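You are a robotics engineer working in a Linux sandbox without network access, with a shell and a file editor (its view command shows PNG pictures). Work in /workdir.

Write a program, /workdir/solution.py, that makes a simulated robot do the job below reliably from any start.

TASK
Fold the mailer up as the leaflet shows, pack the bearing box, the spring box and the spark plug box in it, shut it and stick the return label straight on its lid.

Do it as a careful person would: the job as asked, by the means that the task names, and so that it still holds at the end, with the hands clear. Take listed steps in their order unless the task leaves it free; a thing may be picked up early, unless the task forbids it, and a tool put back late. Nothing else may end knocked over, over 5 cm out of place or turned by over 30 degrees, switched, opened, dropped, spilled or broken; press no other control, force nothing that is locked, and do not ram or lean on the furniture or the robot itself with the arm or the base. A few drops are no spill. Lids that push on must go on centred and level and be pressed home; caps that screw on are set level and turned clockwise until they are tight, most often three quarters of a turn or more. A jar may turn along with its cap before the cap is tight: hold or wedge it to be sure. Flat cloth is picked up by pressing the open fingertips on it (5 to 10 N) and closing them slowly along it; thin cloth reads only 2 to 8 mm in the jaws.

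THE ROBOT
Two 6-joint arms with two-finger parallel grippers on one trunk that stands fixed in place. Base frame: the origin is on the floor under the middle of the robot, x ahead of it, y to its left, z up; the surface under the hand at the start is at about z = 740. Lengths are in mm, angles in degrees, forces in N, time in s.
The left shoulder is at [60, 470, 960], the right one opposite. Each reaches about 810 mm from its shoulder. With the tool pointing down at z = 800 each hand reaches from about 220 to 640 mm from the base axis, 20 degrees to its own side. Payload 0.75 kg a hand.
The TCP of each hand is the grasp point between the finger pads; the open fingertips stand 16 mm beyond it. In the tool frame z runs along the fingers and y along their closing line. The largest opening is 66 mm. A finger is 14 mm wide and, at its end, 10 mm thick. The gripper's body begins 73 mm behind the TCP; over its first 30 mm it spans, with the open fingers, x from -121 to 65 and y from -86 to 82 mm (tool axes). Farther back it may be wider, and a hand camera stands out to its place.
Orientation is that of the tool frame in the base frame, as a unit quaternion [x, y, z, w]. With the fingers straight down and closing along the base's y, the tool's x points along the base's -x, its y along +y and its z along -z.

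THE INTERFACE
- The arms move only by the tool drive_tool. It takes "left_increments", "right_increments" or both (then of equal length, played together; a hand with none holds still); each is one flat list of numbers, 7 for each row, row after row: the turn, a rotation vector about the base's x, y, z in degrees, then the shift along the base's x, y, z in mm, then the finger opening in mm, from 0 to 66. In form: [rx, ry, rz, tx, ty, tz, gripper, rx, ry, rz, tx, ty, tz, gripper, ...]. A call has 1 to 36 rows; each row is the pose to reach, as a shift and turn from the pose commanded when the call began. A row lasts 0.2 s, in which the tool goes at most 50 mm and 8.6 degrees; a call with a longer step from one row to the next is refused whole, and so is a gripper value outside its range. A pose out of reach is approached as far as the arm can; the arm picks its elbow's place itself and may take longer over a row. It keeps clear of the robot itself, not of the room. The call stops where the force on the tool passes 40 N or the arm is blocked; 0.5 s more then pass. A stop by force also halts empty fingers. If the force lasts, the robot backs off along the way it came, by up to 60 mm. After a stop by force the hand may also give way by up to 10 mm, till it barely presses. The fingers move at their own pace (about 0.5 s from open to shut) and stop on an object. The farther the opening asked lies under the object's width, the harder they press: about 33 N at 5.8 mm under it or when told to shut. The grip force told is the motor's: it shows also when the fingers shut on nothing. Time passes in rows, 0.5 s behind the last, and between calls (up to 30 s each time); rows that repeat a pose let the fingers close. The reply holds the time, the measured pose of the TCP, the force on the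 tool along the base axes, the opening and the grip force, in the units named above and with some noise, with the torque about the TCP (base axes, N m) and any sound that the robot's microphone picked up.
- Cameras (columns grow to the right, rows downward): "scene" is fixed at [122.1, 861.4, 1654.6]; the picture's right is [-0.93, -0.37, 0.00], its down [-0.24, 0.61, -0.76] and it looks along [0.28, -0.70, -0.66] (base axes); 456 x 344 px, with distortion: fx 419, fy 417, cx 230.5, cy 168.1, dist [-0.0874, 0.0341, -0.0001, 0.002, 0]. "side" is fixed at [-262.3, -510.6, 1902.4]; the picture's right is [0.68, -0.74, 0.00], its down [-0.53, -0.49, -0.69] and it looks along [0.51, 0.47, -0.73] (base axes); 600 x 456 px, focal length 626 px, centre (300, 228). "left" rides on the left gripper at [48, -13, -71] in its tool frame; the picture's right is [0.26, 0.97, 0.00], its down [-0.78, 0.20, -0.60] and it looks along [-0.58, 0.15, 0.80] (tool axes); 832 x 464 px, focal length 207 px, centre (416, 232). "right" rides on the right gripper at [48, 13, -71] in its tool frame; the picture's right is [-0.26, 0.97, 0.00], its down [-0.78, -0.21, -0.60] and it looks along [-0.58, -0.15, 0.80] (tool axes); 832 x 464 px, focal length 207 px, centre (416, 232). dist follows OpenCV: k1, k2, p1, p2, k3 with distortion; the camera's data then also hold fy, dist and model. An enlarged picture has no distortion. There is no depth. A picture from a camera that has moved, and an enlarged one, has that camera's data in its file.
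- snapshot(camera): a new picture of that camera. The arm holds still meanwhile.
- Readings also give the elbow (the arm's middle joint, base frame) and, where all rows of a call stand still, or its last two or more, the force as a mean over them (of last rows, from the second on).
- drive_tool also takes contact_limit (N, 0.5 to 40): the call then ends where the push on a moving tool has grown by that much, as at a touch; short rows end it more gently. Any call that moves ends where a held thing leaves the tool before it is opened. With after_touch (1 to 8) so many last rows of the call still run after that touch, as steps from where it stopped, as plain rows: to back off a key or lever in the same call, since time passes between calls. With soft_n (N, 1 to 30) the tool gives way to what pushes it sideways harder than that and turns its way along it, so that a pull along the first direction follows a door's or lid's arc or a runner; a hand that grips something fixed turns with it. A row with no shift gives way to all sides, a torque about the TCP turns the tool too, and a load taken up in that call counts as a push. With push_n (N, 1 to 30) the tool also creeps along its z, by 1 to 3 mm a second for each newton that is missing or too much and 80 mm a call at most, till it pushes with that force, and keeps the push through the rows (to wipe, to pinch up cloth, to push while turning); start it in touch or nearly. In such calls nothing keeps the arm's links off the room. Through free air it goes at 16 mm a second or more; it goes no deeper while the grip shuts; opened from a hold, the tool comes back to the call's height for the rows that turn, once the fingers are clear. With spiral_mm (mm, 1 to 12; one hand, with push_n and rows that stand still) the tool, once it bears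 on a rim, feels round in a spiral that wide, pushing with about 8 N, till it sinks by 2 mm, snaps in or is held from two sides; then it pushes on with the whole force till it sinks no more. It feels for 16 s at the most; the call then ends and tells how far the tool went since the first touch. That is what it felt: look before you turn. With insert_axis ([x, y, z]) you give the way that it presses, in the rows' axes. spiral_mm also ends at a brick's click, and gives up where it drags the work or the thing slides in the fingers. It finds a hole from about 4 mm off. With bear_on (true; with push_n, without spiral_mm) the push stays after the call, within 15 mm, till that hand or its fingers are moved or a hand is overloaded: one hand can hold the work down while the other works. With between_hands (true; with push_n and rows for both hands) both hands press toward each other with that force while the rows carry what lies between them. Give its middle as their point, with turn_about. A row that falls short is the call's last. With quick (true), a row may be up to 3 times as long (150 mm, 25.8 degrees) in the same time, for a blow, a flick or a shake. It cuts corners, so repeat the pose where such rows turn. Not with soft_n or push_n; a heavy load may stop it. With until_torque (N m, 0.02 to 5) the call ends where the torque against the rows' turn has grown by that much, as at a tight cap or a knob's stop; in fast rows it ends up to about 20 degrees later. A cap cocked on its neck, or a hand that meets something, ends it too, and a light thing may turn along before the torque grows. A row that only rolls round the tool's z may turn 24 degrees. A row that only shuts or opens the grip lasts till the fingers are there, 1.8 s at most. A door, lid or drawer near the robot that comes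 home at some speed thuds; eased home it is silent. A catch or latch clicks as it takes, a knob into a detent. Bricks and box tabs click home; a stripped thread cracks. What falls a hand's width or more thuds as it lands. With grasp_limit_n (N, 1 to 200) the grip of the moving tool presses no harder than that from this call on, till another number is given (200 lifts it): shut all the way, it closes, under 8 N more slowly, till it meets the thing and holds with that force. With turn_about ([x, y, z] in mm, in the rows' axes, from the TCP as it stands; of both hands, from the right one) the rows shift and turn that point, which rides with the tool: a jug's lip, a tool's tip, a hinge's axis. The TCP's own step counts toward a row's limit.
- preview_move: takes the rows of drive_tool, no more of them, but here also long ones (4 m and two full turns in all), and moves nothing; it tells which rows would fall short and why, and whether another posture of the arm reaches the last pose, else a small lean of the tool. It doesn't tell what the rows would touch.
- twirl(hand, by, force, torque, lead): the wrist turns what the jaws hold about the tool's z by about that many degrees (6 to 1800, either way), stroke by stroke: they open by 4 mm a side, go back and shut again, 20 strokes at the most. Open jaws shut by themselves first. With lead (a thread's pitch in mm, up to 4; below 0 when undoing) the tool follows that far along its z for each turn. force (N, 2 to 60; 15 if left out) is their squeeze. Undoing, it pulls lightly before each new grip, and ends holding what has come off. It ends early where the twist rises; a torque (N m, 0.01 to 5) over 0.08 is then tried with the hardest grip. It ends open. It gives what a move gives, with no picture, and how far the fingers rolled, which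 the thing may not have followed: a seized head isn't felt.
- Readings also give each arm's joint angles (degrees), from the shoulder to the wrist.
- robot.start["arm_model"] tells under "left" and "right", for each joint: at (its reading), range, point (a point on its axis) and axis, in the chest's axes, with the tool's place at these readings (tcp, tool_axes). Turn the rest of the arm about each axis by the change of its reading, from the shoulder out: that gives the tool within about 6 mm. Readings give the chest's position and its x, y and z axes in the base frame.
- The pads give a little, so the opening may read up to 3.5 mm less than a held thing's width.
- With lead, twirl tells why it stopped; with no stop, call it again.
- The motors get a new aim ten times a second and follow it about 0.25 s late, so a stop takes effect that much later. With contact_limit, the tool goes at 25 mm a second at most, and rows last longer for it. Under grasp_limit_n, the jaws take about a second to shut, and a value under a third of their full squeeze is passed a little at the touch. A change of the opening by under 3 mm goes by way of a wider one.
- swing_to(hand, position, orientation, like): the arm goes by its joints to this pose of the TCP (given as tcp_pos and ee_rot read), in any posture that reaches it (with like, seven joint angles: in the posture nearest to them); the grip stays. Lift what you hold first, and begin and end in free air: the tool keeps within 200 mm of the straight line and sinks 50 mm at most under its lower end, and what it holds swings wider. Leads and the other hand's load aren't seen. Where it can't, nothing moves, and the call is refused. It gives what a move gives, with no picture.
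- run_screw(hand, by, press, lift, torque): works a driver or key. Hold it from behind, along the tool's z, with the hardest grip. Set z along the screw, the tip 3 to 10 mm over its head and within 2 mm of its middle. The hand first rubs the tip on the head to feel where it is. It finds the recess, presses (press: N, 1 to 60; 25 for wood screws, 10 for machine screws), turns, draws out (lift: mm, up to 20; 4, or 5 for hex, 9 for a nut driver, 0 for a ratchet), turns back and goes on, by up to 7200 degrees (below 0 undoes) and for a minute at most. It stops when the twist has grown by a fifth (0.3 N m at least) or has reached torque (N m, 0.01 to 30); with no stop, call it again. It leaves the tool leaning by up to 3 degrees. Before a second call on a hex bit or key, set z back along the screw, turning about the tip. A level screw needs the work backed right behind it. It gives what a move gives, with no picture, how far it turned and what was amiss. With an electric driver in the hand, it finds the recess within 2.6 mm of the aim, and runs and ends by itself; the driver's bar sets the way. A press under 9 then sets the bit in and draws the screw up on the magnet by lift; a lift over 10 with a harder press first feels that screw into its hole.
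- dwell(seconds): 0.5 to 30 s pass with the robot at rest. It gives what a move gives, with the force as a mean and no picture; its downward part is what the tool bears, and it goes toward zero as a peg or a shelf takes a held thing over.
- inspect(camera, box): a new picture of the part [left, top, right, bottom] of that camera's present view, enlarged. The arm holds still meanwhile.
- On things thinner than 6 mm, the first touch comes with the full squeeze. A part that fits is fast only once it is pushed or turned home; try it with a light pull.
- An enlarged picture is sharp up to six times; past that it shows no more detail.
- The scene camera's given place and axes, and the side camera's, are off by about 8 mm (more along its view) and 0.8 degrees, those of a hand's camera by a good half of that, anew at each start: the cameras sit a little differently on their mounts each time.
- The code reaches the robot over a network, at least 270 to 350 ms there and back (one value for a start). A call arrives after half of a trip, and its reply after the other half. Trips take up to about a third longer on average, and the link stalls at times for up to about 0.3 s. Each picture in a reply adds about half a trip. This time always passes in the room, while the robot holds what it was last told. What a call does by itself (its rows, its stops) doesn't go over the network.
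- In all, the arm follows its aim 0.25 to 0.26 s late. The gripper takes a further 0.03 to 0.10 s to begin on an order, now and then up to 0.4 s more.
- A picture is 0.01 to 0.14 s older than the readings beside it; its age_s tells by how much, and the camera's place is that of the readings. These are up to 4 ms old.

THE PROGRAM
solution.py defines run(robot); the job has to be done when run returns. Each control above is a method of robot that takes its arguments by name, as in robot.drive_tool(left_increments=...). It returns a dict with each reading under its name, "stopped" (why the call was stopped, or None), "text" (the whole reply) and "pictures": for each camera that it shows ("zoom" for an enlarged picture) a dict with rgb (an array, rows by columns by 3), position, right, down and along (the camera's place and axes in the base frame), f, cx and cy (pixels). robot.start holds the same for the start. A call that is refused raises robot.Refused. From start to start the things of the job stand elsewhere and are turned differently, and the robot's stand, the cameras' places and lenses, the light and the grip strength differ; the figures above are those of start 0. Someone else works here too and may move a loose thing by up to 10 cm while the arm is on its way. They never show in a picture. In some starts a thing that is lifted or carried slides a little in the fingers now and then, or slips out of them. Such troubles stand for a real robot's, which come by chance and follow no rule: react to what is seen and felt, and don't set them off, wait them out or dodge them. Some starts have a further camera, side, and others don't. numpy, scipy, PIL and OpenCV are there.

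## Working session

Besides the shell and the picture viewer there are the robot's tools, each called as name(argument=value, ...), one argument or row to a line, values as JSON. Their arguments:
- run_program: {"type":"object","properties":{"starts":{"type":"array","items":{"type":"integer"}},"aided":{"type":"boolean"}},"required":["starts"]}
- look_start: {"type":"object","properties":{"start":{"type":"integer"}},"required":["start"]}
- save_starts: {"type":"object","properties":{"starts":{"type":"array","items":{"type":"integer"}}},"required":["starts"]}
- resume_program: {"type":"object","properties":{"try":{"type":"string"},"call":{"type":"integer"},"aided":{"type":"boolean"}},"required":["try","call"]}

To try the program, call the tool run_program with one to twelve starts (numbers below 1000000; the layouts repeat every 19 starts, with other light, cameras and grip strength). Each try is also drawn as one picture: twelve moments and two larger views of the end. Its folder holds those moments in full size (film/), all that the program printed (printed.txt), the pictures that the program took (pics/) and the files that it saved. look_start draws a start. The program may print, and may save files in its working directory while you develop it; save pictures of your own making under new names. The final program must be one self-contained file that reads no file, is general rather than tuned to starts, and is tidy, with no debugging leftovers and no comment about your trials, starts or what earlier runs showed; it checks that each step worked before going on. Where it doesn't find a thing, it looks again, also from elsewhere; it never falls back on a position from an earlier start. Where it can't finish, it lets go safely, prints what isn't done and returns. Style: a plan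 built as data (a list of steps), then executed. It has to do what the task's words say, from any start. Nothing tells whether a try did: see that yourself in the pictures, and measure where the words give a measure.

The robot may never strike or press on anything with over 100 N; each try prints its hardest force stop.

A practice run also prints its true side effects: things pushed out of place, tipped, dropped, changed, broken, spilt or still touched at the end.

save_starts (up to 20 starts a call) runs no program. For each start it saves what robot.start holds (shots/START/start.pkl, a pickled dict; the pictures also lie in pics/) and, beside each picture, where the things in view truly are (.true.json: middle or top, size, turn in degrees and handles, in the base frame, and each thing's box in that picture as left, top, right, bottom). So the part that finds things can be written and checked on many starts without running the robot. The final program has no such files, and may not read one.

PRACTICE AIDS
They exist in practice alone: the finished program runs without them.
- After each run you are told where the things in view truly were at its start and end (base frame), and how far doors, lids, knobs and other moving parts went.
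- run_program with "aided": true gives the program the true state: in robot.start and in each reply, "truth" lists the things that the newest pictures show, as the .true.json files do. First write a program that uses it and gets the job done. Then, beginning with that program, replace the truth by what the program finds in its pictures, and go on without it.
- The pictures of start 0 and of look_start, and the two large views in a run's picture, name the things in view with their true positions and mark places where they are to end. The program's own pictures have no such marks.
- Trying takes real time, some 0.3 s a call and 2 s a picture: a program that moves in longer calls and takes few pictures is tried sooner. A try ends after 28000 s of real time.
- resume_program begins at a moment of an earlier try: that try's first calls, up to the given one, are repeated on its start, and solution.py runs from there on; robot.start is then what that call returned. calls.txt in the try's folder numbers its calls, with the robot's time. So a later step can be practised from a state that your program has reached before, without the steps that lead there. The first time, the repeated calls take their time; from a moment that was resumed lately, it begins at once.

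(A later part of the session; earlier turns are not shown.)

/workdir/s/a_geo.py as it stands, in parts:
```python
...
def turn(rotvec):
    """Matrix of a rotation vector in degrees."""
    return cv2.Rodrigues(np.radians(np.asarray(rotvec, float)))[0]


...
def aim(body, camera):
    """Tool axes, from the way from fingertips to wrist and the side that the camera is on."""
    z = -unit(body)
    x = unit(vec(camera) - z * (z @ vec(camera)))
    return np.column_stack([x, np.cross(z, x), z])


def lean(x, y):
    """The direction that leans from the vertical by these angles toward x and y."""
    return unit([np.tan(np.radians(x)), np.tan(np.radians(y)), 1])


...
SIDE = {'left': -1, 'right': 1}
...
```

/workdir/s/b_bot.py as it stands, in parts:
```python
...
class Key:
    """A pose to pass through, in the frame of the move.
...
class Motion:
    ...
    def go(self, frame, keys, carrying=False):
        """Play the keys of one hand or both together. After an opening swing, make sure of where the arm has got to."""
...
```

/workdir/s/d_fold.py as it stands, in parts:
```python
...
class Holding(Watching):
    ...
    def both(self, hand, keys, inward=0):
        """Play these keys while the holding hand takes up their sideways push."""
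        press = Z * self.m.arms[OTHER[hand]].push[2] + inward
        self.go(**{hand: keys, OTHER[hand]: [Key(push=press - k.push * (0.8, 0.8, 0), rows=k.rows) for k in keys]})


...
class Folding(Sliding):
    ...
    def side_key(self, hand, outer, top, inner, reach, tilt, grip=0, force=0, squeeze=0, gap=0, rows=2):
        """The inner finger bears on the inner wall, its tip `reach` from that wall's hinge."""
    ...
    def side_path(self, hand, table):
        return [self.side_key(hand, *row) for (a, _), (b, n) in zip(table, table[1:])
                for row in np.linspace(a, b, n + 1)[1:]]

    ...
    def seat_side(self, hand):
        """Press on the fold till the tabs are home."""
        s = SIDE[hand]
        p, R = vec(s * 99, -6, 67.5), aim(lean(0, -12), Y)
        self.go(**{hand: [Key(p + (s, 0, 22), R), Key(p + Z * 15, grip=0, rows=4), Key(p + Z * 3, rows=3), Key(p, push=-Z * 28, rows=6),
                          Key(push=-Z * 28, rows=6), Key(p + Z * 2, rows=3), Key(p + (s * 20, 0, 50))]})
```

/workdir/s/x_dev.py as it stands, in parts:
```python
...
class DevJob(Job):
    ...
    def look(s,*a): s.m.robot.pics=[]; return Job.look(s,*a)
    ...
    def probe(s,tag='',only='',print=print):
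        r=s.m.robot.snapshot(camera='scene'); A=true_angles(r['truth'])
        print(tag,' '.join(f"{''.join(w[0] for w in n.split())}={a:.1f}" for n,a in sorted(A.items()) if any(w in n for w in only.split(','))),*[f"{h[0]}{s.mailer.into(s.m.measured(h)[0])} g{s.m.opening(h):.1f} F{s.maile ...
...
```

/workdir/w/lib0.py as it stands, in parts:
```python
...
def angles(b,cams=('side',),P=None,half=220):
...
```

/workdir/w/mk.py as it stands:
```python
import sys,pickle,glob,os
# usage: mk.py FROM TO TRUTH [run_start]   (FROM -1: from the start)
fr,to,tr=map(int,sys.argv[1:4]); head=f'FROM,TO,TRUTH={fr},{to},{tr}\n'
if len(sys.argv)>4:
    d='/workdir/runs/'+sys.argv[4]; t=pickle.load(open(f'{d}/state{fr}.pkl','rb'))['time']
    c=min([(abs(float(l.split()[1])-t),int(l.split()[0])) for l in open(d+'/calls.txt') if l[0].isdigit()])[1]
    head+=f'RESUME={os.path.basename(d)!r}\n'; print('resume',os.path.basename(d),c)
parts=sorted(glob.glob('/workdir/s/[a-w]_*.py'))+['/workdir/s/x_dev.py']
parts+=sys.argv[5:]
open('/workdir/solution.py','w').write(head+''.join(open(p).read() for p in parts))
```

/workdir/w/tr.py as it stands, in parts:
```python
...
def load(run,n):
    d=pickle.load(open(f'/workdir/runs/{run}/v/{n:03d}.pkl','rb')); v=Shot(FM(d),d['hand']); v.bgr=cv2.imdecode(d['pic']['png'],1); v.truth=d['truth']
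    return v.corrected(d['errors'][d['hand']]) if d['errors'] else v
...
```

run_program(
  starts=[3,6,8,11,2],
  aided=true,
)

```text
start 3: the program ran to its end; ended at 1576 s after 526 calls; force stops 0; side effects: none; picture: runs/066_start3/film.png
truly, at the start (base frame, mm): mailer middle [281.0, 66.0, 741.0], turned -81.0 degrees; bearing box middle [438.0, 456.0, 749.0], turned -156.0 degrees; mailer inside top [285.0, 66.0, 743.0], turned -81.0 degrees; spring box middle [596.0, 275.0, 749.0], turned 117.0 degrees; spark plug box middle [418.0, 329.0, 751.0], turned -141.0 degrees; return label middle [402.0, -305.0, 815.0], turned -61.0 degrees; mailer right outer wall middle [302.0, -68.0, 741.0], turned to -0.0 degrees (shut 90.0, open 0.0); mailer right front ear middle [214.0, -71.0, 741.0], turned to -0.0 degrees (shut 90.0, open 0.0); mailer right wall top middle [307.0, -102.0, 741.0], turned to 0.0 degrees (shut 90.0, open 0.0); mailer front wall middle [194.0, 52.0, 741.0], turned to -0.0 degrees (shut 90.0, open 0.0); mailer right back ear middle [386.0, -44.0, 741.0], turned to 0.0 degrees (shut 90.0, open 0.0); mailer back wall middle [368.0, 79.0, 741.0], turned to -0.0 degrees (shut 90.0, open 0.0); mailer right inner wall middle [312.0, -136.0, 741.0], turned to 0.0 degrees (shut 90.0, open 0.0); mailer left back ear middle [347.0, 203.0, 741.0], turned to 0.0 degrees (shut 90.0, open 0.0); mailer left lid wing middle [436.0, 206.0, 741.0], turned to 0.0 degrees (shut 90.0, open 0.0); mailer left inner wall middle [250.0, 268.0, 741.0], turned to 0.0 degrees (shut 90.0, open 0.0)
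truly, at the end (base frame, mm): return label middle [372.0, 43.0, 804.0], turned -89.0 degrees; mailer right wall top middle [373.0, -34.0, 805.0], turned to 88.7 degrees (shut 90.0, open 0.0); mailer left wall top middle [375.0, 167.0, 805.0], turned to 87.2 degrees (shut 90.0, open 0.0); mailer right outer wall middle [373.0, -37.0, 773.0], turned to 89.6 degrees (shut 90.0, open 0.0); mailer left outer wall middle [375.0, 170.0, 773.0], turned to 89.6 degrees (shut 90.0, open 0.0); mailer left lid wing middle [376.0, 157.0, 779.0], turned to 93.5 degrees (shut 90.0, open 0.0); mailer right lid wing middle [374.0, -23.0, 779.0], turned to 94.5 degrees (shut 90.0, open 0.0); mailer left inner wall middle [375.0, 163.0, 774.0], turned to 92.2 degrees (shut 90.0, open 0.0); mailer right inner wall middle [373.0, -30.0, 774.0], turned to 90.6 degrees (shut 90.0, open 0.0); mailer lid middle [374.0, 67.0, 802.0], turned to 91.5 degrees (shut 90.0, open 0.0); mailer front wall middle [317.0, 67.0, 773.0], turned to 89.1 degrees (shut 90.0, open 0.0); label feeder middle [440.0, -285.0, 777.0], turned -61.0 degrees; mailer back wall middle [430.0, 66.0, 773.0], turned to 90.9 degrees (shut 90.0, open 0.0)
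truly, parts that move: mailer right outer wall turns from 90 (shut) to 0 (open) degrees: -0 at the start, -0 to 90.4 on the way, 89.6 at the end; mailer right front ear turns from 90 (shut) to 0 (open) degrees: -0 at the start, -23.3 to 152.4 on the way, 89.5 at the end; mailer right wall top turns from 90 (shut) to 0 (open) degrees: 0 at the start, -0.2 to 95.7 on the way, 88.7 at the end; mailer front wall turns from 90 (shut) to 0 (open) degrees: -0 at the start, -0 to 146.4 on the way, 89.1 at the end; mailer right back ear turns from 90 (shut) to 0 (open) degrees: 0 at the start, -21.1 to 149.2 on the way, 89.5 at the end; mailer back wall turns from 90 (shut) to 0 (open) degrees: -0 at the start, -0 to 145.3 on the way, 90.9 at the end; mailer right inner wall turns from 90 (shut) to 0 (open) degrees: 0 at the start, 0 to 118.8 on the way, 90.6 at the end; mailer left back ear turns from 90 (shut) to 0 (open) degrees: 0 at the start, -21.1 to 152.6 on the way, 89.5 at the end
TRACK 12 [59] True [-1.  -4.7  0. ] 
END front=89 back=92 lid=93 tuck=85 lo=90 li=90 lfe=90 lbe=90 lw=92 ro=90 ri=90 rfe=90 rbe=90 rw=95

start 6: the program ran to its end; ended at 1599 s after 529 calls; force stops 0; side effects: none; picture: runs/066_start6/film.png
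truly, at the start (base frame, mm): mailer middle [350.0, 54.0, 741.0], turned -74.0 degrees; bearing box middle [527.0, 413.0, 749.0], turned 84.0 degrees; mailer inside top [354.0, 55.0, 743.0], turned -74.0 degrees; spring box middle [377.0, 371.0, 749.0], turned 9.0 degrees; spark plug box middle [436.0, 281.0, 751.0], turned -114.0 degrees; return label middle [469.0, -239.0, 815.0], turned -91.0 degrees; mailer right outer wall middle [389.0, -76.0, 741.0], turned to -0.0 degrees (shut 90.0, open 0.0); mailer right front ear middle [303.0, -91.0, 741.0], turned to -0.0 degrees (shut 90.0, open 0.0); mailer front wall middle [266.0, 29.0, 741.0], turned to 0.0 degrees (shut 90.0, open 0.0); mailer right wall top middle [398.0, -109.0, 741.0], turned to 0.0 degrees (shut 90.0, open 0.0); mailer left inner wall middle [293.0, 250.0, 741.0], turned to 0.0 degrees (shut 90.0, open 0.0); mailer right back ear middle [469.0, -42.0, 741.0], turned to 0.0 degrees (shut 90.0, open 0.0); mailer back wall middle [435.0, 79.0, 741.0], turned to -0.0 degrees (shut 90.0, open 0.0); mailer left wall top middle [302.0, 217.0, 741.0], turned to 0.0 degrees (shut 90.0, open 0.0); mailer right inner wall middle [408.0, -142.0, 741.0], turned to 0.0 degrees (shut 90.0, open 0.0); mailer left back ear middle [398.0, 198.0, 741.0], turned to 0.0 degrees (shut 90.0, open 0.0)
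truly, at the end (base frame, mm): return label middle [379.0, 52.0, 804.0], turned -92.0 degrees; mailer right wall top middle [374.0, -24.0, 805.0], turned to 87.6 degrees (shut 90.0, open 0.0); mailer left wall top middle [376.0, 176.0, 805.0], turned to 83.1 degrees (shut 90.0, open 0.0); mailer right outer wall middle [374.0, -28.0, 773.0], turned to 89.6 degrees (shut 90.0, open 0.0); mailer left outer wall middle [376.0, 179.0, 773.0], turned to 89.6 degrees (shut 90.0, open 0.0); mailer left lid wing middle [378.0, 167.0, 779.0], turned to 91.7 degrees (shut 90.0, open 0.0); mailer right lid wing middle [375.0, -12.0, 779.0], turned to 99.7 degrees (shut 90.0, open 0.0); mailer right inner wall middle [374.0, -21.0, 774.0], turned to 91.7 degrees (shut 90.0, open 0.0); mailer left inner wall middle [376.0, 172.0, 774.0], turned to 96.2 degrees (shut 90.0, open 0.0); mailer lid middle [376.0, 76.0, 802.0], turned to 91.9 degrees (shut 90.0, open 0.0); mailer front wall middle [318.0, 77.0, 773.0], turned to 89.1 degrees (shut 90.0, open 0.0); label feeder middle [512.0, -240.0, 777.0], turned -91.0 degrees
truly, parts that move: mailer right outer wall turns from 90 (shut) to 0 (open) degrees: -0 at the start, -0 to 90.4 on the way, 89.6 at the end; mailer right front ear turns from 90 (shut) to 0 (open) degrees: -0 at the start, -26.7 to 152.3 on the way, 89.5 at the end; mailer front wall turns from 90 (shut) to 0 (open) degrees: 0 at the start, 0 to 147.6 on the way, 89.1 at the end; mailer right wall top turns from 90 (shut) to 0 (open) degrees: 0 at the start, -0.3 to 96.8 on the way, 87.6 at the end; mailer left inner wall turns from 90 (shut) to 0 (open) degrees: 0 at the start, 0 to 117.2 on the way, 96.2 at the end; mailer right back ear turns from 90 (shut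) to 0 (open) degrees: 0 at the start, -22.2 to 154.3 on the way, 89.5 at the end; mailer back wall turns from 90 (shut) to 0 (open) degrees: -0 at the start, -0 to 145.7 on the way, 90.5 at the end; mailer left wall top turns from 90 (shut) to 0 (open) degrees: 0 at the start, -0.1 to 96.5 on the way, 83.1 at the end
TRACK 11 [58] True [-0.9  4.6  0. ] 
END front=89 back=91 lid=93 tuck=84 lo=90 li=90 lfe=90 lbe=90 lw=92 ro=90 ri=90 rfe=90 rbe=90 rw=98

start 8: the program ran to its end; ended at 1138 s after 365 calls; force stops 2, the hardest at 40 N; side effects: return box front is still touched; return box left side is still touched; return box left roll is still touched; return box left inner is still touched; picture: runs/066_start8/film.png
truly, at the start (base frame, mm): mailer middle [330.0, 39.0, 741.0], turned -86.0 degrees; bearing box middle [405.0, 373.0, 749.0], turned -7.0 degrees; mailer inside top [334.0, 39.0, 743.0], turned -86.0 degrees; spring box middle [446.0, 529.0, 749.0], turned 155.0 degrees; spark plug box middle [294.0, 346.0, 751.0], turned 39.0 degrees; return label middle [451.0, -312.0, 815.0], turned -82.0 degrees; mailer front wall middle [243.0, 32.0, 741.0], turned to -0.0 degrees (shut 90.0, open 0.0); mailer right front ear middle [253.0, -92.0, 741.0], turned to -0.0 degrees (shut 90.0, open 0.0); mailer right outer wall middle [341.0, -96.0, 741.0], turned to -0.0 degrees (shut 90.0, open 0.0); mailer back wall middle [418.0, 46.0, 741.0], turned to -0.0 degrees (shut 90.0, open 0.0); mailer right wall top middle [343.0, -130.0, 741.0], turned to 0.0 degrees (shut 90.0, open 0.0); mailer right back ear middle [426.0, -79.0, 741.0], turned to 0.0 degrees (shut 90.0, open 0.0); mailer left front ear middle [234.0, 157.0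, 741.0], turned to -0.0 degrees (shut 90.0, open 0.0); mailer right inner wall middle [346.0, -165.0, 741.0], turned to 0.0 degrees (shut 90.0, open 0.0); mailer left outer wall middle [320.0, 174.0, 741.0], turned to -0.0 degrees (shut 90.0, open 0.0); mailer left back ear middle [407.0, 170.0, 741.0], turned to 0.0 degrees (shut 90.0, open 0.0)
truly, at the end (base frame, mm): mailer middle [374.0, 23.0, 742.0], turned -94.0 degrees; bearing box middle [405.0, 373.0, 749.0], turned -7.0 degrees; mailer inside top [378.0, 23.0, 743.0], turned -94.0 degrees; spring box middle [446.0, 529.0, 749.0], turned 155.0 degrees; spark plug box middle [317.0, 415.0, 751.0], turned 91.0 degrees; return label middle [451.0, -312.0, 815.0], turned -82.0 degrees; mailer left inner wall middle [380.0, 112.0, 811.0], turned to 91.3 degrees (shut 90.0, open 0.0); mailer left wall top middle [382.0, 142.0, 806.0], turned to 9.8 degrees (shut 90.0, open 0.0); mailer left outer wall middle [382.0, 134.0, 772.0], turned to 75.6 degrees (shut 90.0, open 0.0); mailer left front ear middle [350.0, 126.0, 772.0], turned to 89.1 degrees (shut 90.0, open 0.0); mailer left back ear middle [414.0, 119.0, 773.0], turned to 94.0 degrees (shut 90.0, open 0.0); mailer right front ear middle [337.0, -74.0, 772.0], turned to 90.7 degrees (shut 90.0, open 0.0); mailer front wall middle [318.0, 27.0, 773.0], turned to 90.5 degrees (shut 90.0, open 0.0); mailer left lid wing middle [443.0, 134.0, 860.0], turned to 1.4 degrees (shut 90.0, open 0.0); mailer right back ear middle [401.0, -80.0, 773.0], turned to 87.0 degrees (shut 90.0, open 0.0); mailer right outer wall middle [366.0, -111.0, 742.0], turned to 0.1 degrees (shut 90.0, open 0.0)
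truly, parts that move: mailer front wall turns from 90 (shut) to 0 (open) degrees: -0 at the start, -0 to 146.4 on the way, 90.5 at the end; mailer right front ear turns from 90 (shut) to 0 (open) degrees: -0 at the start, -23.2 to 152.4 on the way, 90.7 at the end; mailer right outer wall turns from 90 (shut) to 0 (open) degrees: -0 at the start, -0 to 0.5 on the way, 0.1 at the end; mailer back wall turns from 90 (shut) to 0 (open) degrees: -0 at the start, -0 to 146.7 on the way, 86.4 at the end; mailer right wall top turns from 90 (shut) to 0 (open) degrees: 0 at the start, -0.2 to 0 on the way, -0.2 at the end; mailer right back ear turns from 90 (shut) to 0 (open) degrees: 0 at the start, -25.1 to 146.5 on the way, 87 at the end; mailer left front ear turns from 90 (shut) to 0 (open) degrees: -0 at the start, -9.5 to 152.3 on the way, 89.1 at the end; mailer right inner wall turns from 90 (shut) to 0 (open) degrees: 0 at the start, 0 to 0.2 on the way, 0 at the end
TRACK 15 [63, 64] True [-0.1  0.6  0.2] lfe=-92
16 fold the left back ear in tries 2
roll the left side over and lock it: stopped in row 25 (left hand): the force on the tool passed its limit at 40 N (the readings are from after the stop); the commanded pose is now the measured one
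roll the left side over and lock it: stopped in row 29 (left hand): the force on the tool passed its limit at 40 N (the readings are from after the stop); the commanded pose is now the measured one
FAILED 19 roll the left side over and lock it stopped in row 29 (left hand): the force on the tool passed its limit at 40 N (the readings are from after the stop); the commanded pose is now the measured one | front=83 back=87 lo=47 li=53 lfe=90 lbe=90 rfe=90 rbe=89

start 11: the program ran to its end; ended at 981 s after 325 calls; force stops 0; side effects: return box front is still touched; picture: runs/066_start11/film.png
truly, at the start (base frame, mm): mailer middle [246.0, -76.0, 741.0], turned -119.0 degrees; bearing box middle [331.0, 279.0, 749.0], turned 108.0 degrees; mailer inside top [249.0, -78.0, 743.0], turned -119.0 degrees; spring box middle [352.0, 372.0, 749.0], turned -70.0 degrees; spark plug box middle [444.0, 228.0, 751.0], turned 161.0 degrees; return label middle [454.0, -435.0, 815.0], turned -50.0 degrees; mailer back wall middle [323.0, -119.0, 741.0], turned to -0.0 degrees (shut 90.0, open 0.0); mailer lid middle [398.0, -161.0, 741.0], turned to -0.0 degrees (shut 90.0, open 0.0); mailer left back ear middle [383.0, -9.0, 741.0], turned to 0.0 degrees (shut 90.0, open 0.0); mailer left lid wing middle [455.0, -61.0, 741.0], turned to 0.0 degrees (shut 90.0, open 0.0); mailer right back ear middle [260.0, -227.0, 741.0], turned to 0.0 degrees (shut 90.0, open 0.0); mailer left outer wall middle [312.0, 42.0, 741.0], turned to -0.0 degrees (shut 90.0, open 0.0); mailer right lid wing middle [342.0, -262.0, 741.0], turned to 0.0 degrees (shut 90.0, open 0.0); mailer tuck flap middle [470.0, -201.0, 741.0], turned to -0.0 degrees (shut 90.0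, open 0.0); mailer left inner wall middle [346.0, 102.0, 741.0], turned to 0.0 degrees (shut 90.0, open 0.0); mailer left wall top middle [329.0, 73.0, 741.0], turned to 0.0 degrees (shut 90.0, open 0.0)
truly, at the end (base frame, mm): mailer middle [370.0, 25.0, 742.0], turned -92.0 degrees; bearing box middle [470.0, 390.0, 749.0], turned 91.0 degrees; mailer inside top [374.0, 25.0, 743.0], turned -92.0 degrees; spring box middle [321.0, 387.0, 749.0], turned 0.0 degrees; spark plug box middle [570.0, 366.0, 751.0], turned 90.0 degrees; return label middle [454.0, -435.0, 815.0], turned -50.0 degrees; mailer front wall middle [313.0, 27.0, 773.0], turned to 90.0 degrees (shut 90.0, open 0.0); mailer right front ear middle [335.0, -73.0, 772.0], turned to 90.9 degrees (shut 90.0, open 0.0); mailer right back ear middle [404.0, -75.0, 775.0], turned to 90.5 degrees (shut 90.0, open 0.0); mailer right outer wall middle [366.0, -110.0, 742.0], turned to 0.6 degrees (shut 90.0, open 0.0); mailer back wall middle [431.0, 24.0, 773.0], turned to 80.3 degrees (shut 90.0, open 0.0); mailer right wall top middle [365.0, -145.0, 742.0], turned to -0.2 degrees (shut 90.0, open 0.0); mailer left front ear middle [341.0, 125.0, 772.0], turned to 91.1 degrees (shut 90.0, open 0.0); mailer lid middle [446.0, 23.0, 858.0], turned to 0.4 degrees (shut 90.0, open 0.0); mailer right lid wing middle [442.0, -92.0, 858.0], turned to 0.3 degrees (shut 90.0, open 0.0); mailer right inner wall middle [364.0, -179.0, 742.0], turned to 0.1 degrees (shut 90.0, open 0.0)
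truly, parts that move: mailer back wall turns from 90 (shut) to 0 (open) degrees: -0 at the start, -0 to 138.1 on the way, 80.3 at the end; mailer lid turns from 90 (shut) to 0 (open) degrees: -0 at the start, -1.4 to 10.4 on the way, 0.4 at the end; mailer left back ear turns from 90 (shut) to 0 (open) degrees: 0 at the start, -5.1 to 161.8 on the way, 97.1 at the end; mailer left lid wing turns from 90 (shut) to 0 (open) degrees: 0 at the start, 0 to 4.9 on the way, 1 at the end; mailer right back ear turns from 90 (shut) to 0 (open) degrees: 0 at the start, -5.1 to 151.7 on the way, 90.5 at the end; mailer left outer wall turns from 90 (shut) to 0 (open) degrees: -0 at the start, -0 to 0.6 on the way, 0.4 at the end; mailer right lid wing turns from 90 (shut) to 0 (open) degrees: 0 at the start, 0 to 0.5 on the way, 0.3 at the end; mailer tuck flap turns from 90 (shut) to 0 (open) degrees: -0 at the start, -0 to 0.3 on the way, 0.1 at the end
FAILED 17 stand the back wall upright it does not stay | front=87 back=81 lfe=91 lbe=90 rfe=92 rbe=91

start 2: the program ran to its end; ended at 1100 s after 373 calls; force stops 2, the hardest at 40 N; side effects: return box front is still touched; return box left side is still touched; return box left roll is still touched; return box left inner is still touched; picture: runs/066_start2/film.png
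truly, at the start (base frame, mm): mailer middle [342.0, -66.0, 741.0], turned -107.0 degrees; bearing box middle [541.0, 364.0, 749.0], turned -149.0 degrees; mailer inside top [346.0, -67.0, 743.0], turned -107.0 degrees; spring box middle [575.0, 189.0, 749.0], turned -44.0 degrees; spark plug box middle [460.0, 235.0, 751.0], turned 104.0 degrees; return label middle [635.0, -400.0, 815.0], turned -129.0 degrees; mailer right outer wall middle [303.0, -195.0, 741.0], turned to -0.0 degrees (shut 90.0, open 0.0); mailer back wall middle [426.0, -91.0, 741.0], turned to -0.0 degrees (shut 90.0, open 0.0); mailer right back ear middle [389.0, -210.0, 741.0], turned to 0.0 degrees (shut 90.0, open 0.0); mailer front wall middle [258.0, -41.0, 741.0], turned to 0.0 degrees (shut 90.0, open 0.0); mailer right wall top middle [293.0, -229.0, 741.0], turned to 0.0 degrees (shut 90.0, open 0.0); mailer right front ear middle [223.0, -161.0, 741.0], turned to -0.0 degrees (shut 90.0, open 0.0); mailer left front ear middle [294.0, 79.0, 741.0], turned to -0.0 degrees (shut 90.0, open 0.0); mailer left inner wall middle [400.0, 130.0, 741.0], turned to 0.0 degrees (shut 90.0, open 0.0); mailer left wall top middle [390.0, 97.0, 741.0], turned to 0.0 degrees (shut 90.0, open 0.0); mailer right inner wall middle [284.0, -261.0, 741.0], turned to 0.0 degrees (shut 90.0, open 0.0)
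truly, at the end (base frame, mm): mailer middle [373.0, 16.0, 742.0], turned -94.0 degrees; bearing box middle [541.0, 364.0, 749.0], turned -149.0 degrees; mailer inside top [377.0, 16.0, 743.0], turned -94.0 degrees; spring box middle [391.0, 387.0, 749.0], turned -90.0 degrees; spark plug box middle [516.0, 463.0, 751.0], turned 45.0 degrees; return label middle [635.0, -400.0, 815.0], turned -129.0 degrees; mailer left inner wall middle [380.0, 103.0, 814.0], turned to 89.5 degrees (shut 90.0, open 0.0); mailer left wall top middle [382.0, 134.0, 807.0], turned to 5.5 degrees (shut 90.0, open 0.0); mailer left outer wall middle [382.0, 126.0, 772.0], turned to 77.2 degrees (shut 90.0, open 0.0); mailer left front ear middle [350.0, 118.0, 771.0], turned to 89.4 degrees (shut 90.0, open 0.0); mailer left back ear middle [416.0, 112.0, 775.0], turned to 93.4 degrees (shut 90.0, open 0.0); mailer front wall middle [318.0, 20.0, 773.0], turned to 91.0 degrees (shut 90.0, open 0.0); mailer right front ear middle [335.0, -81.0, 771.0], turned to 90.8 degrees (shut 90.0, open 0.0); mailer left lid wing middle [454.0, 126.0, 859.0], turned to -0.8 degrees (shut 90.0, open 0.0); mailer right back ear middle [401.0, -85.0, 775.0], turned to 91.7 degrees (shut 90.0, open 0.0); mailer back wall middle [434.0, 12.0, 773.0], turned to 82.7 degrees (shut 90.0, open 0.0)
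truly, parts that move: mailer right outer wall turns from 90 (shut) to 0 (open) degrees: -0 at the start, -0 to 0.5 on the way, 0.3 at the end; mailer back wall turns from 90 (shut) to 0 (open) degrees: -0 at the start, -0 to 141.3 on the way, 82.7 at the end; mailer right back ear turns from 90 (shut) to 0 (open) degrees: 0 at the start, -10.9 to 153.9 on the way, 91.7 at the end; mailer front wall turns from 90 (shut) to 0 (open) degrees: 0 at the start, 0 to 147.1 on the way, 91 at the end; mailer right wall top turns from 90 (shut) to 0 (open) degrees: 0 at the start, -0.3 to 0 on the way, -0.2 at the end; mailer right front ear turns from 90 (shut) to 0 (open) degrees: -0 at the start, -25.3 to 152.4 on the way, 90.8 at the end; mailer left front ear turns from 90 (shut) to 0 (open) degrees: -0 at the start, -25.3 to 152.9 on the way, 89.4 at the end; mailer left inner wall turns from 90 (shut) to 0 (open) degrees: 0 at the start, 0 to 131.4 on the way, 89.5 at the end
roll the left side over and lock it: stopped in row 30 (left hand): the force on the tool passed its limit at 40 N (the readings are from after the stop); the commanded pose is now the measured one
roll the left side over and lock it: stopped in row 27 (left hand): the force on the tool passed its limit at 40 N (the readings are from after the stop); the commanded pose is now the measured one
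FAILED 19 roll the left side over and lock it stopped in row 27 (left hand): the force on the tool passed its limit at 40 N (the readings are from after the stop); the commanded pose is now the measured one | front=84 back=83 lo=48 li=54 lfe=92 lbe=96 rfe=91 rbe=92
```

```bash
cd /workdir; for r in 3 6 8 2; do echo "--- $r"; awk '/^== 19/,/^== 20/; /^== 22/,/^== 23/' runs/066_start$r/log.txt | grep -v "^        t" | sed 's/stopped in row/STOP/; s/: the force on the tool.*//' | cut -c1-190 | head -34; done
```

```text
--- 3
== 19 t848 roll the left side over and lock it
        lbe=89.8 lfe=89.5 li=66.3 lo=89.1 lt=95.5 lw=1.0 l[-94.9  -3.3  22.7] g30.0 F[-3.7 -4.6  3.2]
        lbe=90.0 lfe=90.0 li=110.9 lo=90.4 lt=69.1 lw=1.0 l[-100.9   -0.4   24.3] g13.7 F[-10.7  -7.3   5.4]
        lbe=89.9 lfe=89.9 li=119.7 lo=90.3 lt=59.1 lw=1.0 l[-97.4  -0.1  24.6] g9.2 F[ 8.   6.  -0.1]
        lbe=89.5 lfe=89.5 li=104.8 lo=89.6 lt=70.4 lw=1.0 l[-96.3  -1.8  22.6] g12.1 F[5.6 2.4 0.7]
      t888 heard: click, click
        lbe=90.0 lfe=90.0 li=99.8 lo=90.4 lt=80.6 lw=1.0 l[-100.6   -1.4   24. ] g13.7 F[-8.9 -5.4  4.1] heard: click, click
        lbe=89.7 lfe=89.5 li=100.3 lo=89.7 lt=79.9 lw=1.0 l[-98.5  -1.8  22. ] g30.5 F[ 3.4  1.4 -3.2]
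        lbe=89.5 lfe=89.5 li=91.4 lo=89.5 lt=87.9 lw=1.0 l[-119.1   -5.7  117.2] g0.1 F[ 5.3  4.7 -1.9]
    look[83, 84]  [370.4  63.5 -91.4] front=87 back=85 lo=89 li=84 lfe=90 lbe=90 rfe=93 rbe=90  ERR [-0.1  0.   0.3] front=-3
== 20 t910 stand the back wall upright
== 22 t969 roll the right side over and lock it
        rbe=89.7 rfe=89.5 ri=66.1 ro=89.1 rt=95.7 r[94.3 -2.5 23.1] g29.6 F[ 4.4 -2.4  2.5]
        rbe=90.0 rfe=90.0 ri=111.5 ro=90.4 rt=68.5 r[99.7 -0.1 26.1] g13.2 F[ 3.8 -1.9  7.3]
        rbe=89.8 rfe=89.8 ri=118.8 ro=90.3 rt=59.7 r[96.7 -0.3 26. ] g9.5 F[-10.3   4.3   0. ]
        rbe=89.5 rfe=89.5 ri=104.6 ro=89.6 rt=70.5 r[96.3 -3.  22.9] g12.3 F[-7.5  1.1 -2. ]
      t1010 heard: click, click
        rbe=90.0 rfe=90.0 ri=100.4 ro=90.4 rt=80.0 r[100.3  -1.   24.7] g13.9 F[13.5 -4.7  2.9] heard: click, click
        rbe=89.5 rfe=89.5 ri=100.7 ro=89.7 rt=78.8 r[99.8 -2.5 22.2] g30.7 F[-0.9  0.3 -3.8]
        rfe=89.5 ri=90.0 ro=89.5 rt=89.4 rw=0.0 r[118.5  -6.3 117.1] g0.0 F[-8.3  4.3 -1.7]
    look[97, 98]  [371.1  65.4 -92.1] front=90 back=86 lo=90 li=90 lfe=90 lbe=90 ro=89 ri=91 rfe=89 rbe=88  ERR [ 0.2  0.2 -0. ] 
== 23 t1032 pack the bearing box
--- 6
== 19 t873 roll the left side over and lock it
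        lbe=89.7 lfe=89.5 li=64.9 lo=89.1 lt=96.5 lw=1.0 l[-94.7  -3.4  24.5] g30.8 F[-1.6 -3.7  4.2]
        lbe=90.0 lfe=90.0 li=111.2 lo=90.4 lt=68.8 lw=1.0 l[-99.7  -1.2  25.4] g13.1 F[-4.5 -4.8  9.7]
        lbe=89.7 lfe=89.7 li=117.2 lo=90.2 lt=61.9 lw=1.0 l[-96.6  -1.1  25.5] g9.4 F[ 8.   4.2 -0.6]
        lbe=89.5 lfe=89.5 li=104.9 lo=89.6 lt=70.4 lw=1.0 l[-96.   -3.   23.4] g12.3 F[ 5.9  0.8 -1.5]
      t914 heard: click, click
        lbe=90.0 lfe=90.0 li=100.5 lo=90.4 lt=79.9 lw=1.0 l[-100.3   -2.5   24.1] g13.6 F[-7.6 -5.6  3. ] heard: click, click
        lbe=89.6 lfe=89.5 li=100.6 lo=89.7 lt=78.7 lw=1.0 l[-99.2  -1.7  22.4] g29.7 F[ 4.3  2.9 -2.9]
        lbe=89.6 lfe=89.5 li=95.9 lo=89.6 lt=83.4 lw=1.0 l[-119.9   -8.5  115.8] g0.0 F[ 2.7  2.  -2.2]
    look[85, 86]  [370.9  76.4 -91.8] front=87 back=86 lo=89 li=88 lfe=88 lbe=89 rfe=92 rbe=94  ERR [0.1 1.3 0.2] front=-3
== 20 t936 stand the back wall upright
== 22 t995 roll the right side over and lock it
        rbe=89.8 rfe=89.5 ri=64.4 ro=89.1 rt=96.7 r[94.5 -2.  23.1] g29.9 F[ 7.9 -4.   1.7]
        rbe=90.0 rfe=90.0 ri=111.2 ro=90.4 rt=68.8 r[100.8  -0.1  25.6] g13.9 F[10.4 -3.8  3.9]
        rbe=89.7 rfe=89.7 ri=116.8 ro=90.2 rt=62.3 r[97.9 -0.2 26.3] g9.5 F[-11.3   6.2  -0.7]
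        rbe=89.5 rfe=89.5 ri=104.9 ro=89.6 rt=70.4 r[96.8 -2.6 24.1] g12.2 F[-8.5  4.1  0. ]
      t1036 heard: click, click
        rbe=90.0 rfe=89.9 ri=100.3 ro=90.4 rt=80.1 r[100.9  -0.5  24.9] g14.0 F[16.5 -8.   4.6] heard: click, click
        rbe=89.7 rfe=89.5 ri=99.4 ro=89.6 rt=79.8 r[98.3 -2.8 22.5] g30.2 F[-5.9  2.5 -3.6]
        ri=91.1 ro=89.6 rt=88.2 rw=-0.0 r[116.5  -6.1 118.7] g0.0 F[-8.9  4.7 -1.8]
    look[99, 100]  [372.1  79.4 -91.5] front=90 back=86 lo=90 li=90 lfe=90 lbe=90 ro=89 ri=91 rfe=89 rbe=88  ERR [ 0.5  0.6 -0.3] 
== 23 t1058 pack the bearing box
--- 8
== 19 t858 roll the left side over and lock it
        lbe=89.3 lfe=89.4 li=80.5 lo=88.6 lt=79.6 lw=1.0 l[-94.4  -2.7  21.2] g30.7 F[-4.3 -4.9  1.3]
        lbe=90.0 lfe=90.0 li=111.5 lo=90.4 lt=68.5 lw=1.0 l[-102.3   -0.4   23.5] g14.1 F[-6.  -3.8  5.8]
        lbe=89.8 lfe=89.8 li=118.9 lo=90.3 lt=59.6 lw=0.9 l[-98.8   0.2  23.8] g9.5 F[ 6.2  4.8 -2.9]
        lbe=89.5 lfe=89.5 li=112.1 lo=89.9 lt=63.8 lw=0.9 l[-97.6  -1.   22.7] g11.9 F[8.  3.8 0. ]
        lbe=90.0 lfe=90.0 li=106.4 lo=90.4 lt=73.7 lw=0.9 l[-101.9   -0.3   22.8] g14.1 F[-9.8 -5.4  4. ]
        lbe=90.0 lfe=90.0 li=108.7 lo=90.4 lt=71.4 lw=0.9 l[-102.8   -0.7   23.1] g15.8 F[-7.3 -2.5  3.6]
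        lbe=89.7 lfe=89.7 li=120.5 lo=90.1 lt=51.6 lw=0.9 l[-96.4  -0.5  24.4] g13.8 F[ 7.7  6.9 -2.4]
        lbe=90.0 lfe=90.0 li=115.8 lo=90.4 lt=64.0 lw=0.9 l[-101.3   -0.7   23.4] g12.0 F[-7.6 -4.8  3. ]
        lbe=90.0 lfe=90.0 li=115.9 lo=90.4 lt=63.9 lw=0.9 l[-101.     0.    23.6] g11.9 F[-7.2 -3.6  1.9]
        lbe=90.0 lfe=90.0 li=115.5 lo=90.4 lt=64.3 lw=0.9 l[-102.8   -1.    24. ] g15.8 F[-7.7 -3.6  4.6]
        lbe=89.8 lfe=89.8 li=120.2 lo=90.3 lt=56.1 lw=0.9 l[-97.5  -0.6  24.5] g10.8 F[ 6.   4.7 -1.3]
        lbe=89.5 lfe=89.5 li=103.8 lo=88.9 lt=59.5 lw=0.9 l[-96.7  -1.8  22.3] g30.6 F[-2.6 -2.9  2.3]
        lbe=91.3 lfe=89.3 li=71.5 lo=51.7 lt=43.0 lw=0.9 l[-118.3   -4.3  114.3] g0.0 F[ 4.8  4.7 -2.5]
    look[86, 87]  [368.1  25.4 -92.3] front=84 back=86 lo=52 li=58 lfe=89 lbe=90 rfe=91 rbe=89  ERR [-0.1  0.  -0. ] front=-6
      t962 STOP 25 (left hand)
    look[88, 89, 90, 91]  [372.6  21.7 -93.5] front=88 back=87 lo=48 li=48 lfe=93 lbe=93 rfe=90 rbe=89  ERR [-0.7 -0.8 -0.1] lo=-3
    look[92]  [371.1  23.3 -93.2] front=85 back=86 lo=49 li=47 lfe=93 lbe=93 rfe=90 rbe=89  ERR [-0.4  0.8  0. ] front=-5
        lbe=124.0 lfe=91.1 li=112.9 lo=83.4 lt=3.2 lw=1.3 l[-82.    1.5  53.4] g51.5 F[-15.5 -16.7  31. ]
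        lbe=89.3 lfe=89.3 li=127.0 lo=86.9 lt=9.0 lw=14.1 l[-88.9   3.8  47.6] g33.6 F[-4.8 -5.5 23.1]
        lbe=90.1 lfe=90.2 li=126.8 lo=90.5 lt=45.2 lw=1.3 l[-94.6   4.9  42.2] g10.6 F[-2.6 -0.8  7.7]
        lbe=90.0 lfe=90.1 li=125.0 lo=90.4 lt=48.1 lw=1.3 l[-94.4   1.7  34.4] g11.3 F[2.3 1.5 1.7]
        lbe=90.0 lfe=90.0 li=119.5 lo=90.4 lt=60.1 lw=1.3 l[-97.8   1.7  33.2] g11.9 F[-6.8 -4.7 11.3]
        lbe=89.9 lfe=89.9 li=120.8 lo=90.4 lt=58.7 lw=1.3 l[-100.3   -3.    23.3] g15.7 F[-5.7 -4.1  2.3]
        lbe=90.0 lfe=90.0 li=124.7 lo=90.4 lt=46.9 lw=1.3 l[-93.9  -3.4  24.3] g14.0 F[ 8.6  4.6 -2. ]
        lbe=89.9 lfe=89.9 li=121.1 lo=90.4 lt=58.4 lw=1.3 l[-99.1  -3.2  22.8] g11.9 F[-7.2 -4.8  2.1]
        lbe=90.0 lfe=89.9 li=120.4 lo=90.4 lt=59.1 lw=1.3 l[-98.9  -2.9  22.8] g11.9 F[-5.4 -4.3  3.8]
        lbe=89.9 lfe=89.9 li=120.8 lo=90.4 lt=58.7 lw=1.3 l[-100.8   -3.2   23.2] g15.8 F[-3.  -2.6  6.7]
        lbe=89.9 lfe=90.0 li=121.8 lo=90.4 lt=54.5 lw=1.3 l[-96.   -3.1  23.8] g10.8 F[11.4  6.2 -3.9]
        lbe=89.7 lfe=89.5 li=118.1 lo=89.7 lt=47.7 lw=1.3 l[-97.6  -2.3  22.6] g29.8 F[-5.1 -5.3  2.3]
        lbe=91.1 lfe=89.1 li=78.0 lo=49.3 lt=26.0 lw=1.3 l[-116.9   -5.4  117.2] g0.0 F[ 5.9  4.  -1.3]
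    look[106, 107]  [372.6  22.5 -93.3] front=83 back=87 lo=47 li=53 lfe=90 lbe=90 rfe=90 rbe=89  ERR [0.1 0.3 0.1] front=-6
      t1135 STOP 29 (left hand)
FAILED STOP 29 (left hand)
--- 2
== 19 t840 roll the left side over and lock it
        lbe=89.9 lfe=91.4 li=130.6 lo=90.4 lt=26.1 lw=1.0 l[-91.6  -2.8  25. ] g30.2 F[-1.9 -3.4  2.7]
        lbe=90.0 lfe=90.0 li=122.0 lo=90.5 lt=57.4 lw=1.0 l[-101.5   -0.3   24.8] g13.9 F[-6.6 -4.4  7.9]
        lbe=89.9 lfe=89.9 li=121.0 lo=90.4 lt=57.5 lw=1.0 l[-98.2  -0.   25.2] g9.2 F[ 8.2  6.4 -0.8]
        lbe=89.9 lfe=90.1 li=123.5 lo=90.4 lt=51.7 lw=1.0 l[-97.2  -1.   23.7] g11.4 F[8.9 4.5 0.4]
        lbe=90.0 lfe=90.0 li=119.5 lo=90.4 lt=60.1 lw=1.0 l[-101.6    0.6   24.3] g14.5 F[-10.7  -5.    2.5]
        lbe=90.0 lfe=90.0 li=121.6 lo=90.5 lt=57.8 lw=1.0 l[-102.4   -0.5   24.7] g15.9 F[-6.3 -1.7  5.3]
        lbe=89.8 lfe=89.8 li=122.7 lo=90.3 lt=49.8 lw=1.0 l[-96.2  -0.4  26.1] g13.7 F[ 6.9  3.9 -4. ]
        lbe=90.0 lfe=90.0 li=121.8 lo=90.5 lt=57.6 lw=1.0 l[-100.7   -1.2   23.1] g12.7 F[-3.  -0.6  5.4]
        lbe=90.0 lfe=90.0 li=121.4 lo=90.5 lt=58.0 lw=1.0 l[-100.7   -1.2   23.1] g12.7 F[-3.8 -0.7  6.5]
        lbe=90.0 lfe=90.0 li=121.5 lo=90.5 lt=57.9 lw=1.0 l[-102.1   -1.8   24.3] g16.5 F[-4.  -0.4  6.8]
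        lbe=89.9 lfe=89.9 li=120.9 lo=90.4 lt=56.4 lw=1.0 l[-96.9  -0.7  25. ] g10.2 F[ 7.8  4.5 -0.8]
        lbe=89.5 lfe=89.6 li=115.6 lo=89.6 lt=49.2 lw=1.0 l[-96.7  -2.   24.1] g30.4 F[-3.7 -3.9  0.7]
        lbe=91.0 lfe=89.5 li=73.4 lo=49.3 lt=32.8 lw=1.0 l[-119.9   -4.6  116. ] g0.0 F[ 6.5  4.8 -2.5]
    look[90, 91]  [372.3  20.1 -92.5] front=85 back=83 lo=47 li=54 lfe=89 lbe=90 rfe=91 rbe=91  ERR [1.1 1.4 0. ] front=-6
      t942 STOP 30 (left hand)
    look[92, 93, 94, 95]  [374.1  17.4 -93.2] front=88 back=81 lo=48 li=44 lfe=94 lbe=96 rfe=91 rbe=92  ERR [-0.2 -0.4 -0.1] lfe=4 lo=-3
    look[96]  [372.3  18.4 -93.1] front=86 back=81 lo=49 li=43 lfe=94 lbe=96 rfe=91 rbe=92  ERR [-0.   1.3  0.1] front=-5 lfe=4
        lbe=134.9 lfe=130.9 li=98.3 lo=91.4 lt=15.4 lw=-3.1 l[-78.5  -1.2  54.3] g45.7 F[-11.2 -16.4  29.4]
        lbe=90.0 lfe=90.1 li=123.5 lo=90.5 lt=54.5 lw=-1.4 l[-98.3   2.8  30.2] g14.6 F[-6.1 -3.6 11.5]
        lbe=90.0 lfe=90.0 li=121.5 lo=90.4 lt=56.4 lw=-1.4 l[-96.1   2.3  29.3] g9.4 F[9.  6.5 1.3]
        lbe=89.9 lfe=90.1 li=124.2 lo=90.4 lt=50.8 lw=-1.3 l[-95.4  -2.2  23.8] g11.6 F[ 7.1  3.3 -1. ]
        lbe=90.0 lfe=90.0 li=119.7 lo=90.4 lt=59.9 lw=-1.3 l[-100.2   -1.6   23.8] g14.6 F[-9.4 -6.6  2.6]
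        lbe=90.0 lfe=90.0 li=121.5 lo=90.5 lt=57.9 lw=-1.3 l[-101.    -1.8   23.8] g16.1 F[-6.7 -4.5  4.4]
        lbe=89.8 lfe=89.9 li=123.4 lo=90.3 lt=49.0 lw=-1.3 l[-94.7  -2.   25.2] g13.8 F[ 8.4  4.7 -4.9]
        lbe=90.0 lfe=90.0 li=121.7 lo=90.5 lt=57.8 lw=-1.3 l[-99.5  -2.3  24.4] g12.1 F[-8.1 -5.   3.2]
        lbe=90.0 lfe=90.0 li=120.9 lo=90.5 lt=58.6 lw=-1.3 l[-99.4  -2.   24.4] g12.1 F[-6.8 -4.1  3. ]
        lbe=90.0 lfe=90.0 li=121.4 lo=90.5 lt=58.1 lw=-1.3 l[-101.    -2.5   24.8] g16.3 F[-9.2 -5.5  3.4]
        lbe=89.9 lfe=89.9 li=121.2 lo=90.4 lt=55.7 lw=-1.3 l[-95.9  -2.2  25.3] g10.6 F[ 7.1  3.7 -1.9]
        lbe=89.5 lfe=89.6 li=117.4 lo=89.7 lt=49.0 lw=-1.3 l[-97.3  -2.1  23.3] g29.7 F[-6.4 -4.2  1.7]
        lbe=90.6 lfe=89.5 li=73.7 lo=51.3 lt=32.4 lw=-1.3 l[-119.1   -5.9  116.7] g0.0 F[ 5.4  4.9 -2.4]
    look[110, 111]  [374.5  17.  -93.4] front=84 back=83 lo=48 li=54 lfe=92 lbe=96 rfe=91 rbe=92  ERR [1.1 1.5 0. ] front=-7
      t1097 STOP 27 (left hand)
FAILED STOP 27 (left hand)
```

```bash
cd /workdir && cat > w/t8.py <<'E'
import pickle,glob,sys
for r in sys.argv[2:]:
    last=None
    for f in sorted(glob.glob(f'/workdir/runs/{r}/v/*.pkl')):
        d=pickle.load(open(f,'rb'))
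        if str(d['step']) in sys.argv[1].split(',') and d['hand']!='scene':
            A={n[7:]:t['now'] for n,t in d['truth'].items() if 'now' in t}
            s=' '.join(f"{''.join(w[0] for w in n.split())}={a:.0f}" for n,a in sorted(A.items()) if abs(a)>1 and 'ear' not in n)
            if s!=last: print(r,f[-7:-4],d['step'],s)
            last=s
E
python3 w/t8.py 18,21 066_start3 066_start6 066_start8 066_start2 064_start0 064_start3 064_start8 064_start15; awk '/^== 4 /,/^== 18/' runs/066_start11/log.txt | grep "look\|==" | cut -c1-150 | tail -32; awk '/^== 9 /,/^== 10/' runs/066_start11/log.txt | cut -c1-150;  awk '/^== 9 /,/^== 10/' runs/066_start3/log.txt | cut -c1-150
```

```text
066_start3 074 18 bw=85 fw=90
066_start3 085 21 liw=92 low=90 lwt=88
066_start3 087 21 bw=85 fw=90 liw=92 low=90 lwt=88
066_start6 076 18 bw=85 fw=90
066_start6 087 21 liw=96 low=90 lwt=83
066_start6 089 21 bw=86 fw=90 liw=96 low=90 lwt=83
066_start6 090 21 bw=85 fw=90 liw=96 low=90 lwt=83
066_start8 071 18 bw=87 fw=91
066_start2 075 18 bw=82 fw=91
064_start0 075 18 bw=88 fw=90
064_start0 079 21 liw=89 low=90 lwt=90
064_start0 081 21 bw=87 fw=90 liw=89 low=90 lwt=90
064_start3 085 18 bw=86 fw=91
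064_start8 076 18 bw=85 fw=91
064_start15 085 18 bw=87 fw=91
064_start15 089 21 liw=89 low=90 lwt=90
064_start15 091 21 bw=86 fw=91 liw=89 low=90 lwt=90
    look[52]  [363.2  51.3 291. ] back=28  ERR [-0.1 -1.5 -0.1] 
    look[53, 54]  [363.   51.2 291.1] front=9 back=28  ERR [-0.4 -1.5  0. ] 
== 8 t432 raise the front wall
    look[55, 56]  [363.   50.8 291.1] front=55 back=28  ERR [-0.7 -1.7 -0. ] 
== 9 t461 fold the back wall up
    look[57, 58]  [363.3  51.5 290.9] front=55 back=28  ERR [-0.6 -0.9 -0.2] 
    look[59]  [363.   51.9 290.7] front=56 back=28  ERR [-1.  -0.4 -0.4] 
    look[60, 61]  [340.9  41.7 297.5] front=56 back=80  ERR [-0.9  0.4 -0.2] 
== 10 t540 fold the front wall up
    look[62, 63]  [348.5  45.8 295.6] front=89 back=80 lfe=-12 rfe=-13  ERR [-0.2  0.2  0.1] 
== 11 t588 lay the tray square
    look[64, 65]  [348.6  45.  295.4] front=89 back=80 lfe=-13 rfe=-12  ERR [-0.7 -0.8 -0.4] 
    look[66]  [347.4  45.6 295.5] front=91 back=78 lfe=-12 rfe=-12  ERR [-0.5  0.1 -0.2] 
    look[67]  [369.5  21.1 -91.7] front=90 back=79 lfe=-11 rfe=-12  ERR [-0.   1.3 -0. ] 
== 12 t627 fold the right front ear in
    look[68, 69]  [369.6  19.9 -91.8] front=89 back=77 lfe=-11 rfe=-13  ERR [-0.3 -0.8  0. ] 
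    look[70]  [368.2  17.8 -92.2] front=91 back=77 lfe=-11 rfe=-12  ERR [-0.7 -2.2  0.1] 
    look[71, 72]  [368.7  19.2 -92.4] front=90 back=77 lfe=-12 rfe=92  ERR [-0.2 -1.8 -0.1] 
== 13 t700 fold the right back ear in
    look[73, 74]  [369.1  20.6 -92.1] front=89 back=67 lfe=-11 rfe=91 rbe=92  ERR [-0.4 -1.4 -0.2] 
== 14 t748 bring the tray to the middle
== 15 t748 fold the left front ear in
    look[75, 76]  [369.3  21.3 -92. ] front=89 back=67 lfe=-11 rfe=91 rbe=92  ERR [-0.3 -0.5 -0.1] 
    look[77]  [368.5  22.4 -91.8] front=90 back=68 lfe=-10 rfe=91 rbe=92  ERR [-0.2  0.6 -0. ] 
    look[78, 79]  [368.5  22.  -91.5] front=87 back=68 lfe=91 rfe=91 rbe=91  ERR [0.1 0.2 0.1] front=-3
== 16 t822 fold the left back ear in
    look[80, 81]  [368.3  22.2 -91.4] front=87 back=66 lfe=90 lbe=92 rfe=91 rbe=90  ERR [-0.  -0.   0.1] lbe=-5
== 17 t871 stand the back wall upright
    look[82, 83]  [368.9  22.2 -91.4] front=87 back=81 lfe=90 lbe=92 rfe=91 rbe=91  ERR [0.7 0.2 0.2] front=-3
    look[84, 85]  [368.8  22.  -91.4] front=87 back=81 lfe=91 lbe=91 rfe=92 rbe=91  ERR [ 0.6 -0.1  0.1] front=-3
    look[86, 87]  [369.   22.2 -91.4] front=87 back=81 lfe=91 lbe=91 rfe=92 rbe=91  ERR [0.9 0.3 0.1] front=-3
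    look[88, 89]  [369.   22.1 -91.5] front=87 back=81 lfe=91 lbe=90 rfe=92 rbe=91  ERR [0.5 0.2 0.2] front=-3
== 9 t461 fold the back wall up
        t468 l[-189,-24,141] e[1,1,1] F6
        t478 l[-220,26,244] e[0,-1,-1] g66 F4 r[180,-128,246] e[-1,1,1] g66 F3
    look[57, 58]  [363.3  51.5 290.9] front=55 back=28  ERR [-0.6 -0.9 -0.2] 
        t491 r[214,0,3] e[0,0,-1] F22
        t492 l[-219,26,247] e[1,1,2] g66 F3
    look[59]  [363.   51.9 290.7] front=56 back=28  ERR [-1.  -0.4 -0.4] 
        t500 l[-107,221,62] e[0,0,1] F2
        t508 l[-69,13,36] e[1,-6,-2] F8 r[214,1,4] e[0,0,-1] F14
        t529 l[-202,100,167] e[2,-1,-2] F7
        t532 l[-220,26,245] e[0,2,0] g66 F6
        t538 l[-227,-51,274] e[1,2,-1] g66 F7
    look[60, 61]  [340.9  41.7 297.5] front=56 back=80  ERR [-0.9  0.4 -0.2] 
== 10 t540 fold the front wall up
== 9 t370 fold the back wall up
        t377 l[-189,-25,139] e[1,0,-1] F5
        t387 l[-220,22,244] e[1,0,-1] g66 F4 r[182,-124,246] e[-1,1,1] g66 F3
    look[46, 47]  [348.4  49.9 290.2] front=54 back=31  ERR [-1.3 -0.4  0.1] 
        t400 r[215,-1,4] e[1,-1,0] F30
        t402 l[-219,24,248] e[2,1,3] g66 F5
    look[48]  [348.5  50.1 290.1] front=54 back=29  ERR [-1.1  0.  -0. ] 
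        t410 l[-105,219,64] e[1,0,1] F3
        t418 l[-70,16,39] e[0,-2,1] F15 r[215,0,4] e[1,0,0] F13
        t438 l[-203,100,168] e[1,-1,0] F8
        t442 l[-220,24,245] e[1,2,0] g66 F6
        t448 l[-227,-54,274] e[1,1,-1] g66 F6
    look[49, 50]  [337.1  46.1 293.9] front=54 back=87 lbe=-9 rbe=-9  ERR [-1.3  0.8  0.1] 
== 10 t450 fold the front wall up
```

```bash
cd /workdir && cat > w/e1.py <<'E'
def experiment(j,plan):
    hand='left'; s=SIDE[hand]; self=j; j.look(); P=lambda t:j.probe(t,'left top,left inner,left outer,back')
    outer,curl=self.angles[f'{hand} outer'], self.angles[f'{hand} inner']
    start = self.side_key(hand, outer, curl, curl, 50, 4, gap=12, rows=None)
    self.go(**{hand: [Key(start.p + Z * 80, start.R, 0, at=start.at, swing=True), start]})
    path = [((outer, curl, curl, 50, 4, 0, 0, 0), 0), ((outer, curl, curl, 50, 4, 0, 0, 6), 2), ((0, 18, 26, 50, 6, 0, 2, 5), 4),
            ((12, 20, 26, 50, 10, 0, 2, 3), 3), ((45, 22, 24, 49, 16, 0, 2, 1), 4), ((86, 26, 24, 36, 18, 56, 3, 0), 6),
            ((91, 50, 26, 38, 18, 56, 4, 0), 3), ((91, 80, 28, 42, 12, 56, 3.5, 0), 3), ((90, 90, 48, 45, 4, 44, 3.5, 0), 3),
            ((90, 88, 70, 45, -2, 30, 4, 0), 3)]
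    P('start')
    for i in range(0,5): self.both(hand, self.side_path(hand, path[i:i+2])); P(path[i+1][0][:3])
    for i in range(5,9): self.go(**{hand: self.side_path(hand, path[i:i+2])}); P(path[i+1][0][:3])
    def key(tilt, grip, rows=3):
        return Key((s * 99, -5, 36), turn(Y * s * tilt) @ aim(lean(0, -12), Y), grip, rows=rows, at=(0, 0, -14))
    for a in ((12,30),(12,0,5),(5,0),(0,0),(-8,0),(-16,0),(0,13),(0,30)):
        self.go(**{hand:[key(*a)]}); P(a)
    self.seat_side(hand); P('seat')
E
python3 w/mk.py 19 99 1 066_start8 w/e1.py; python3 w/mk.py 19 99 1 066_start2 w/e1.py
```

```text
resume 066_start8 267
resume 066_start2 275
```

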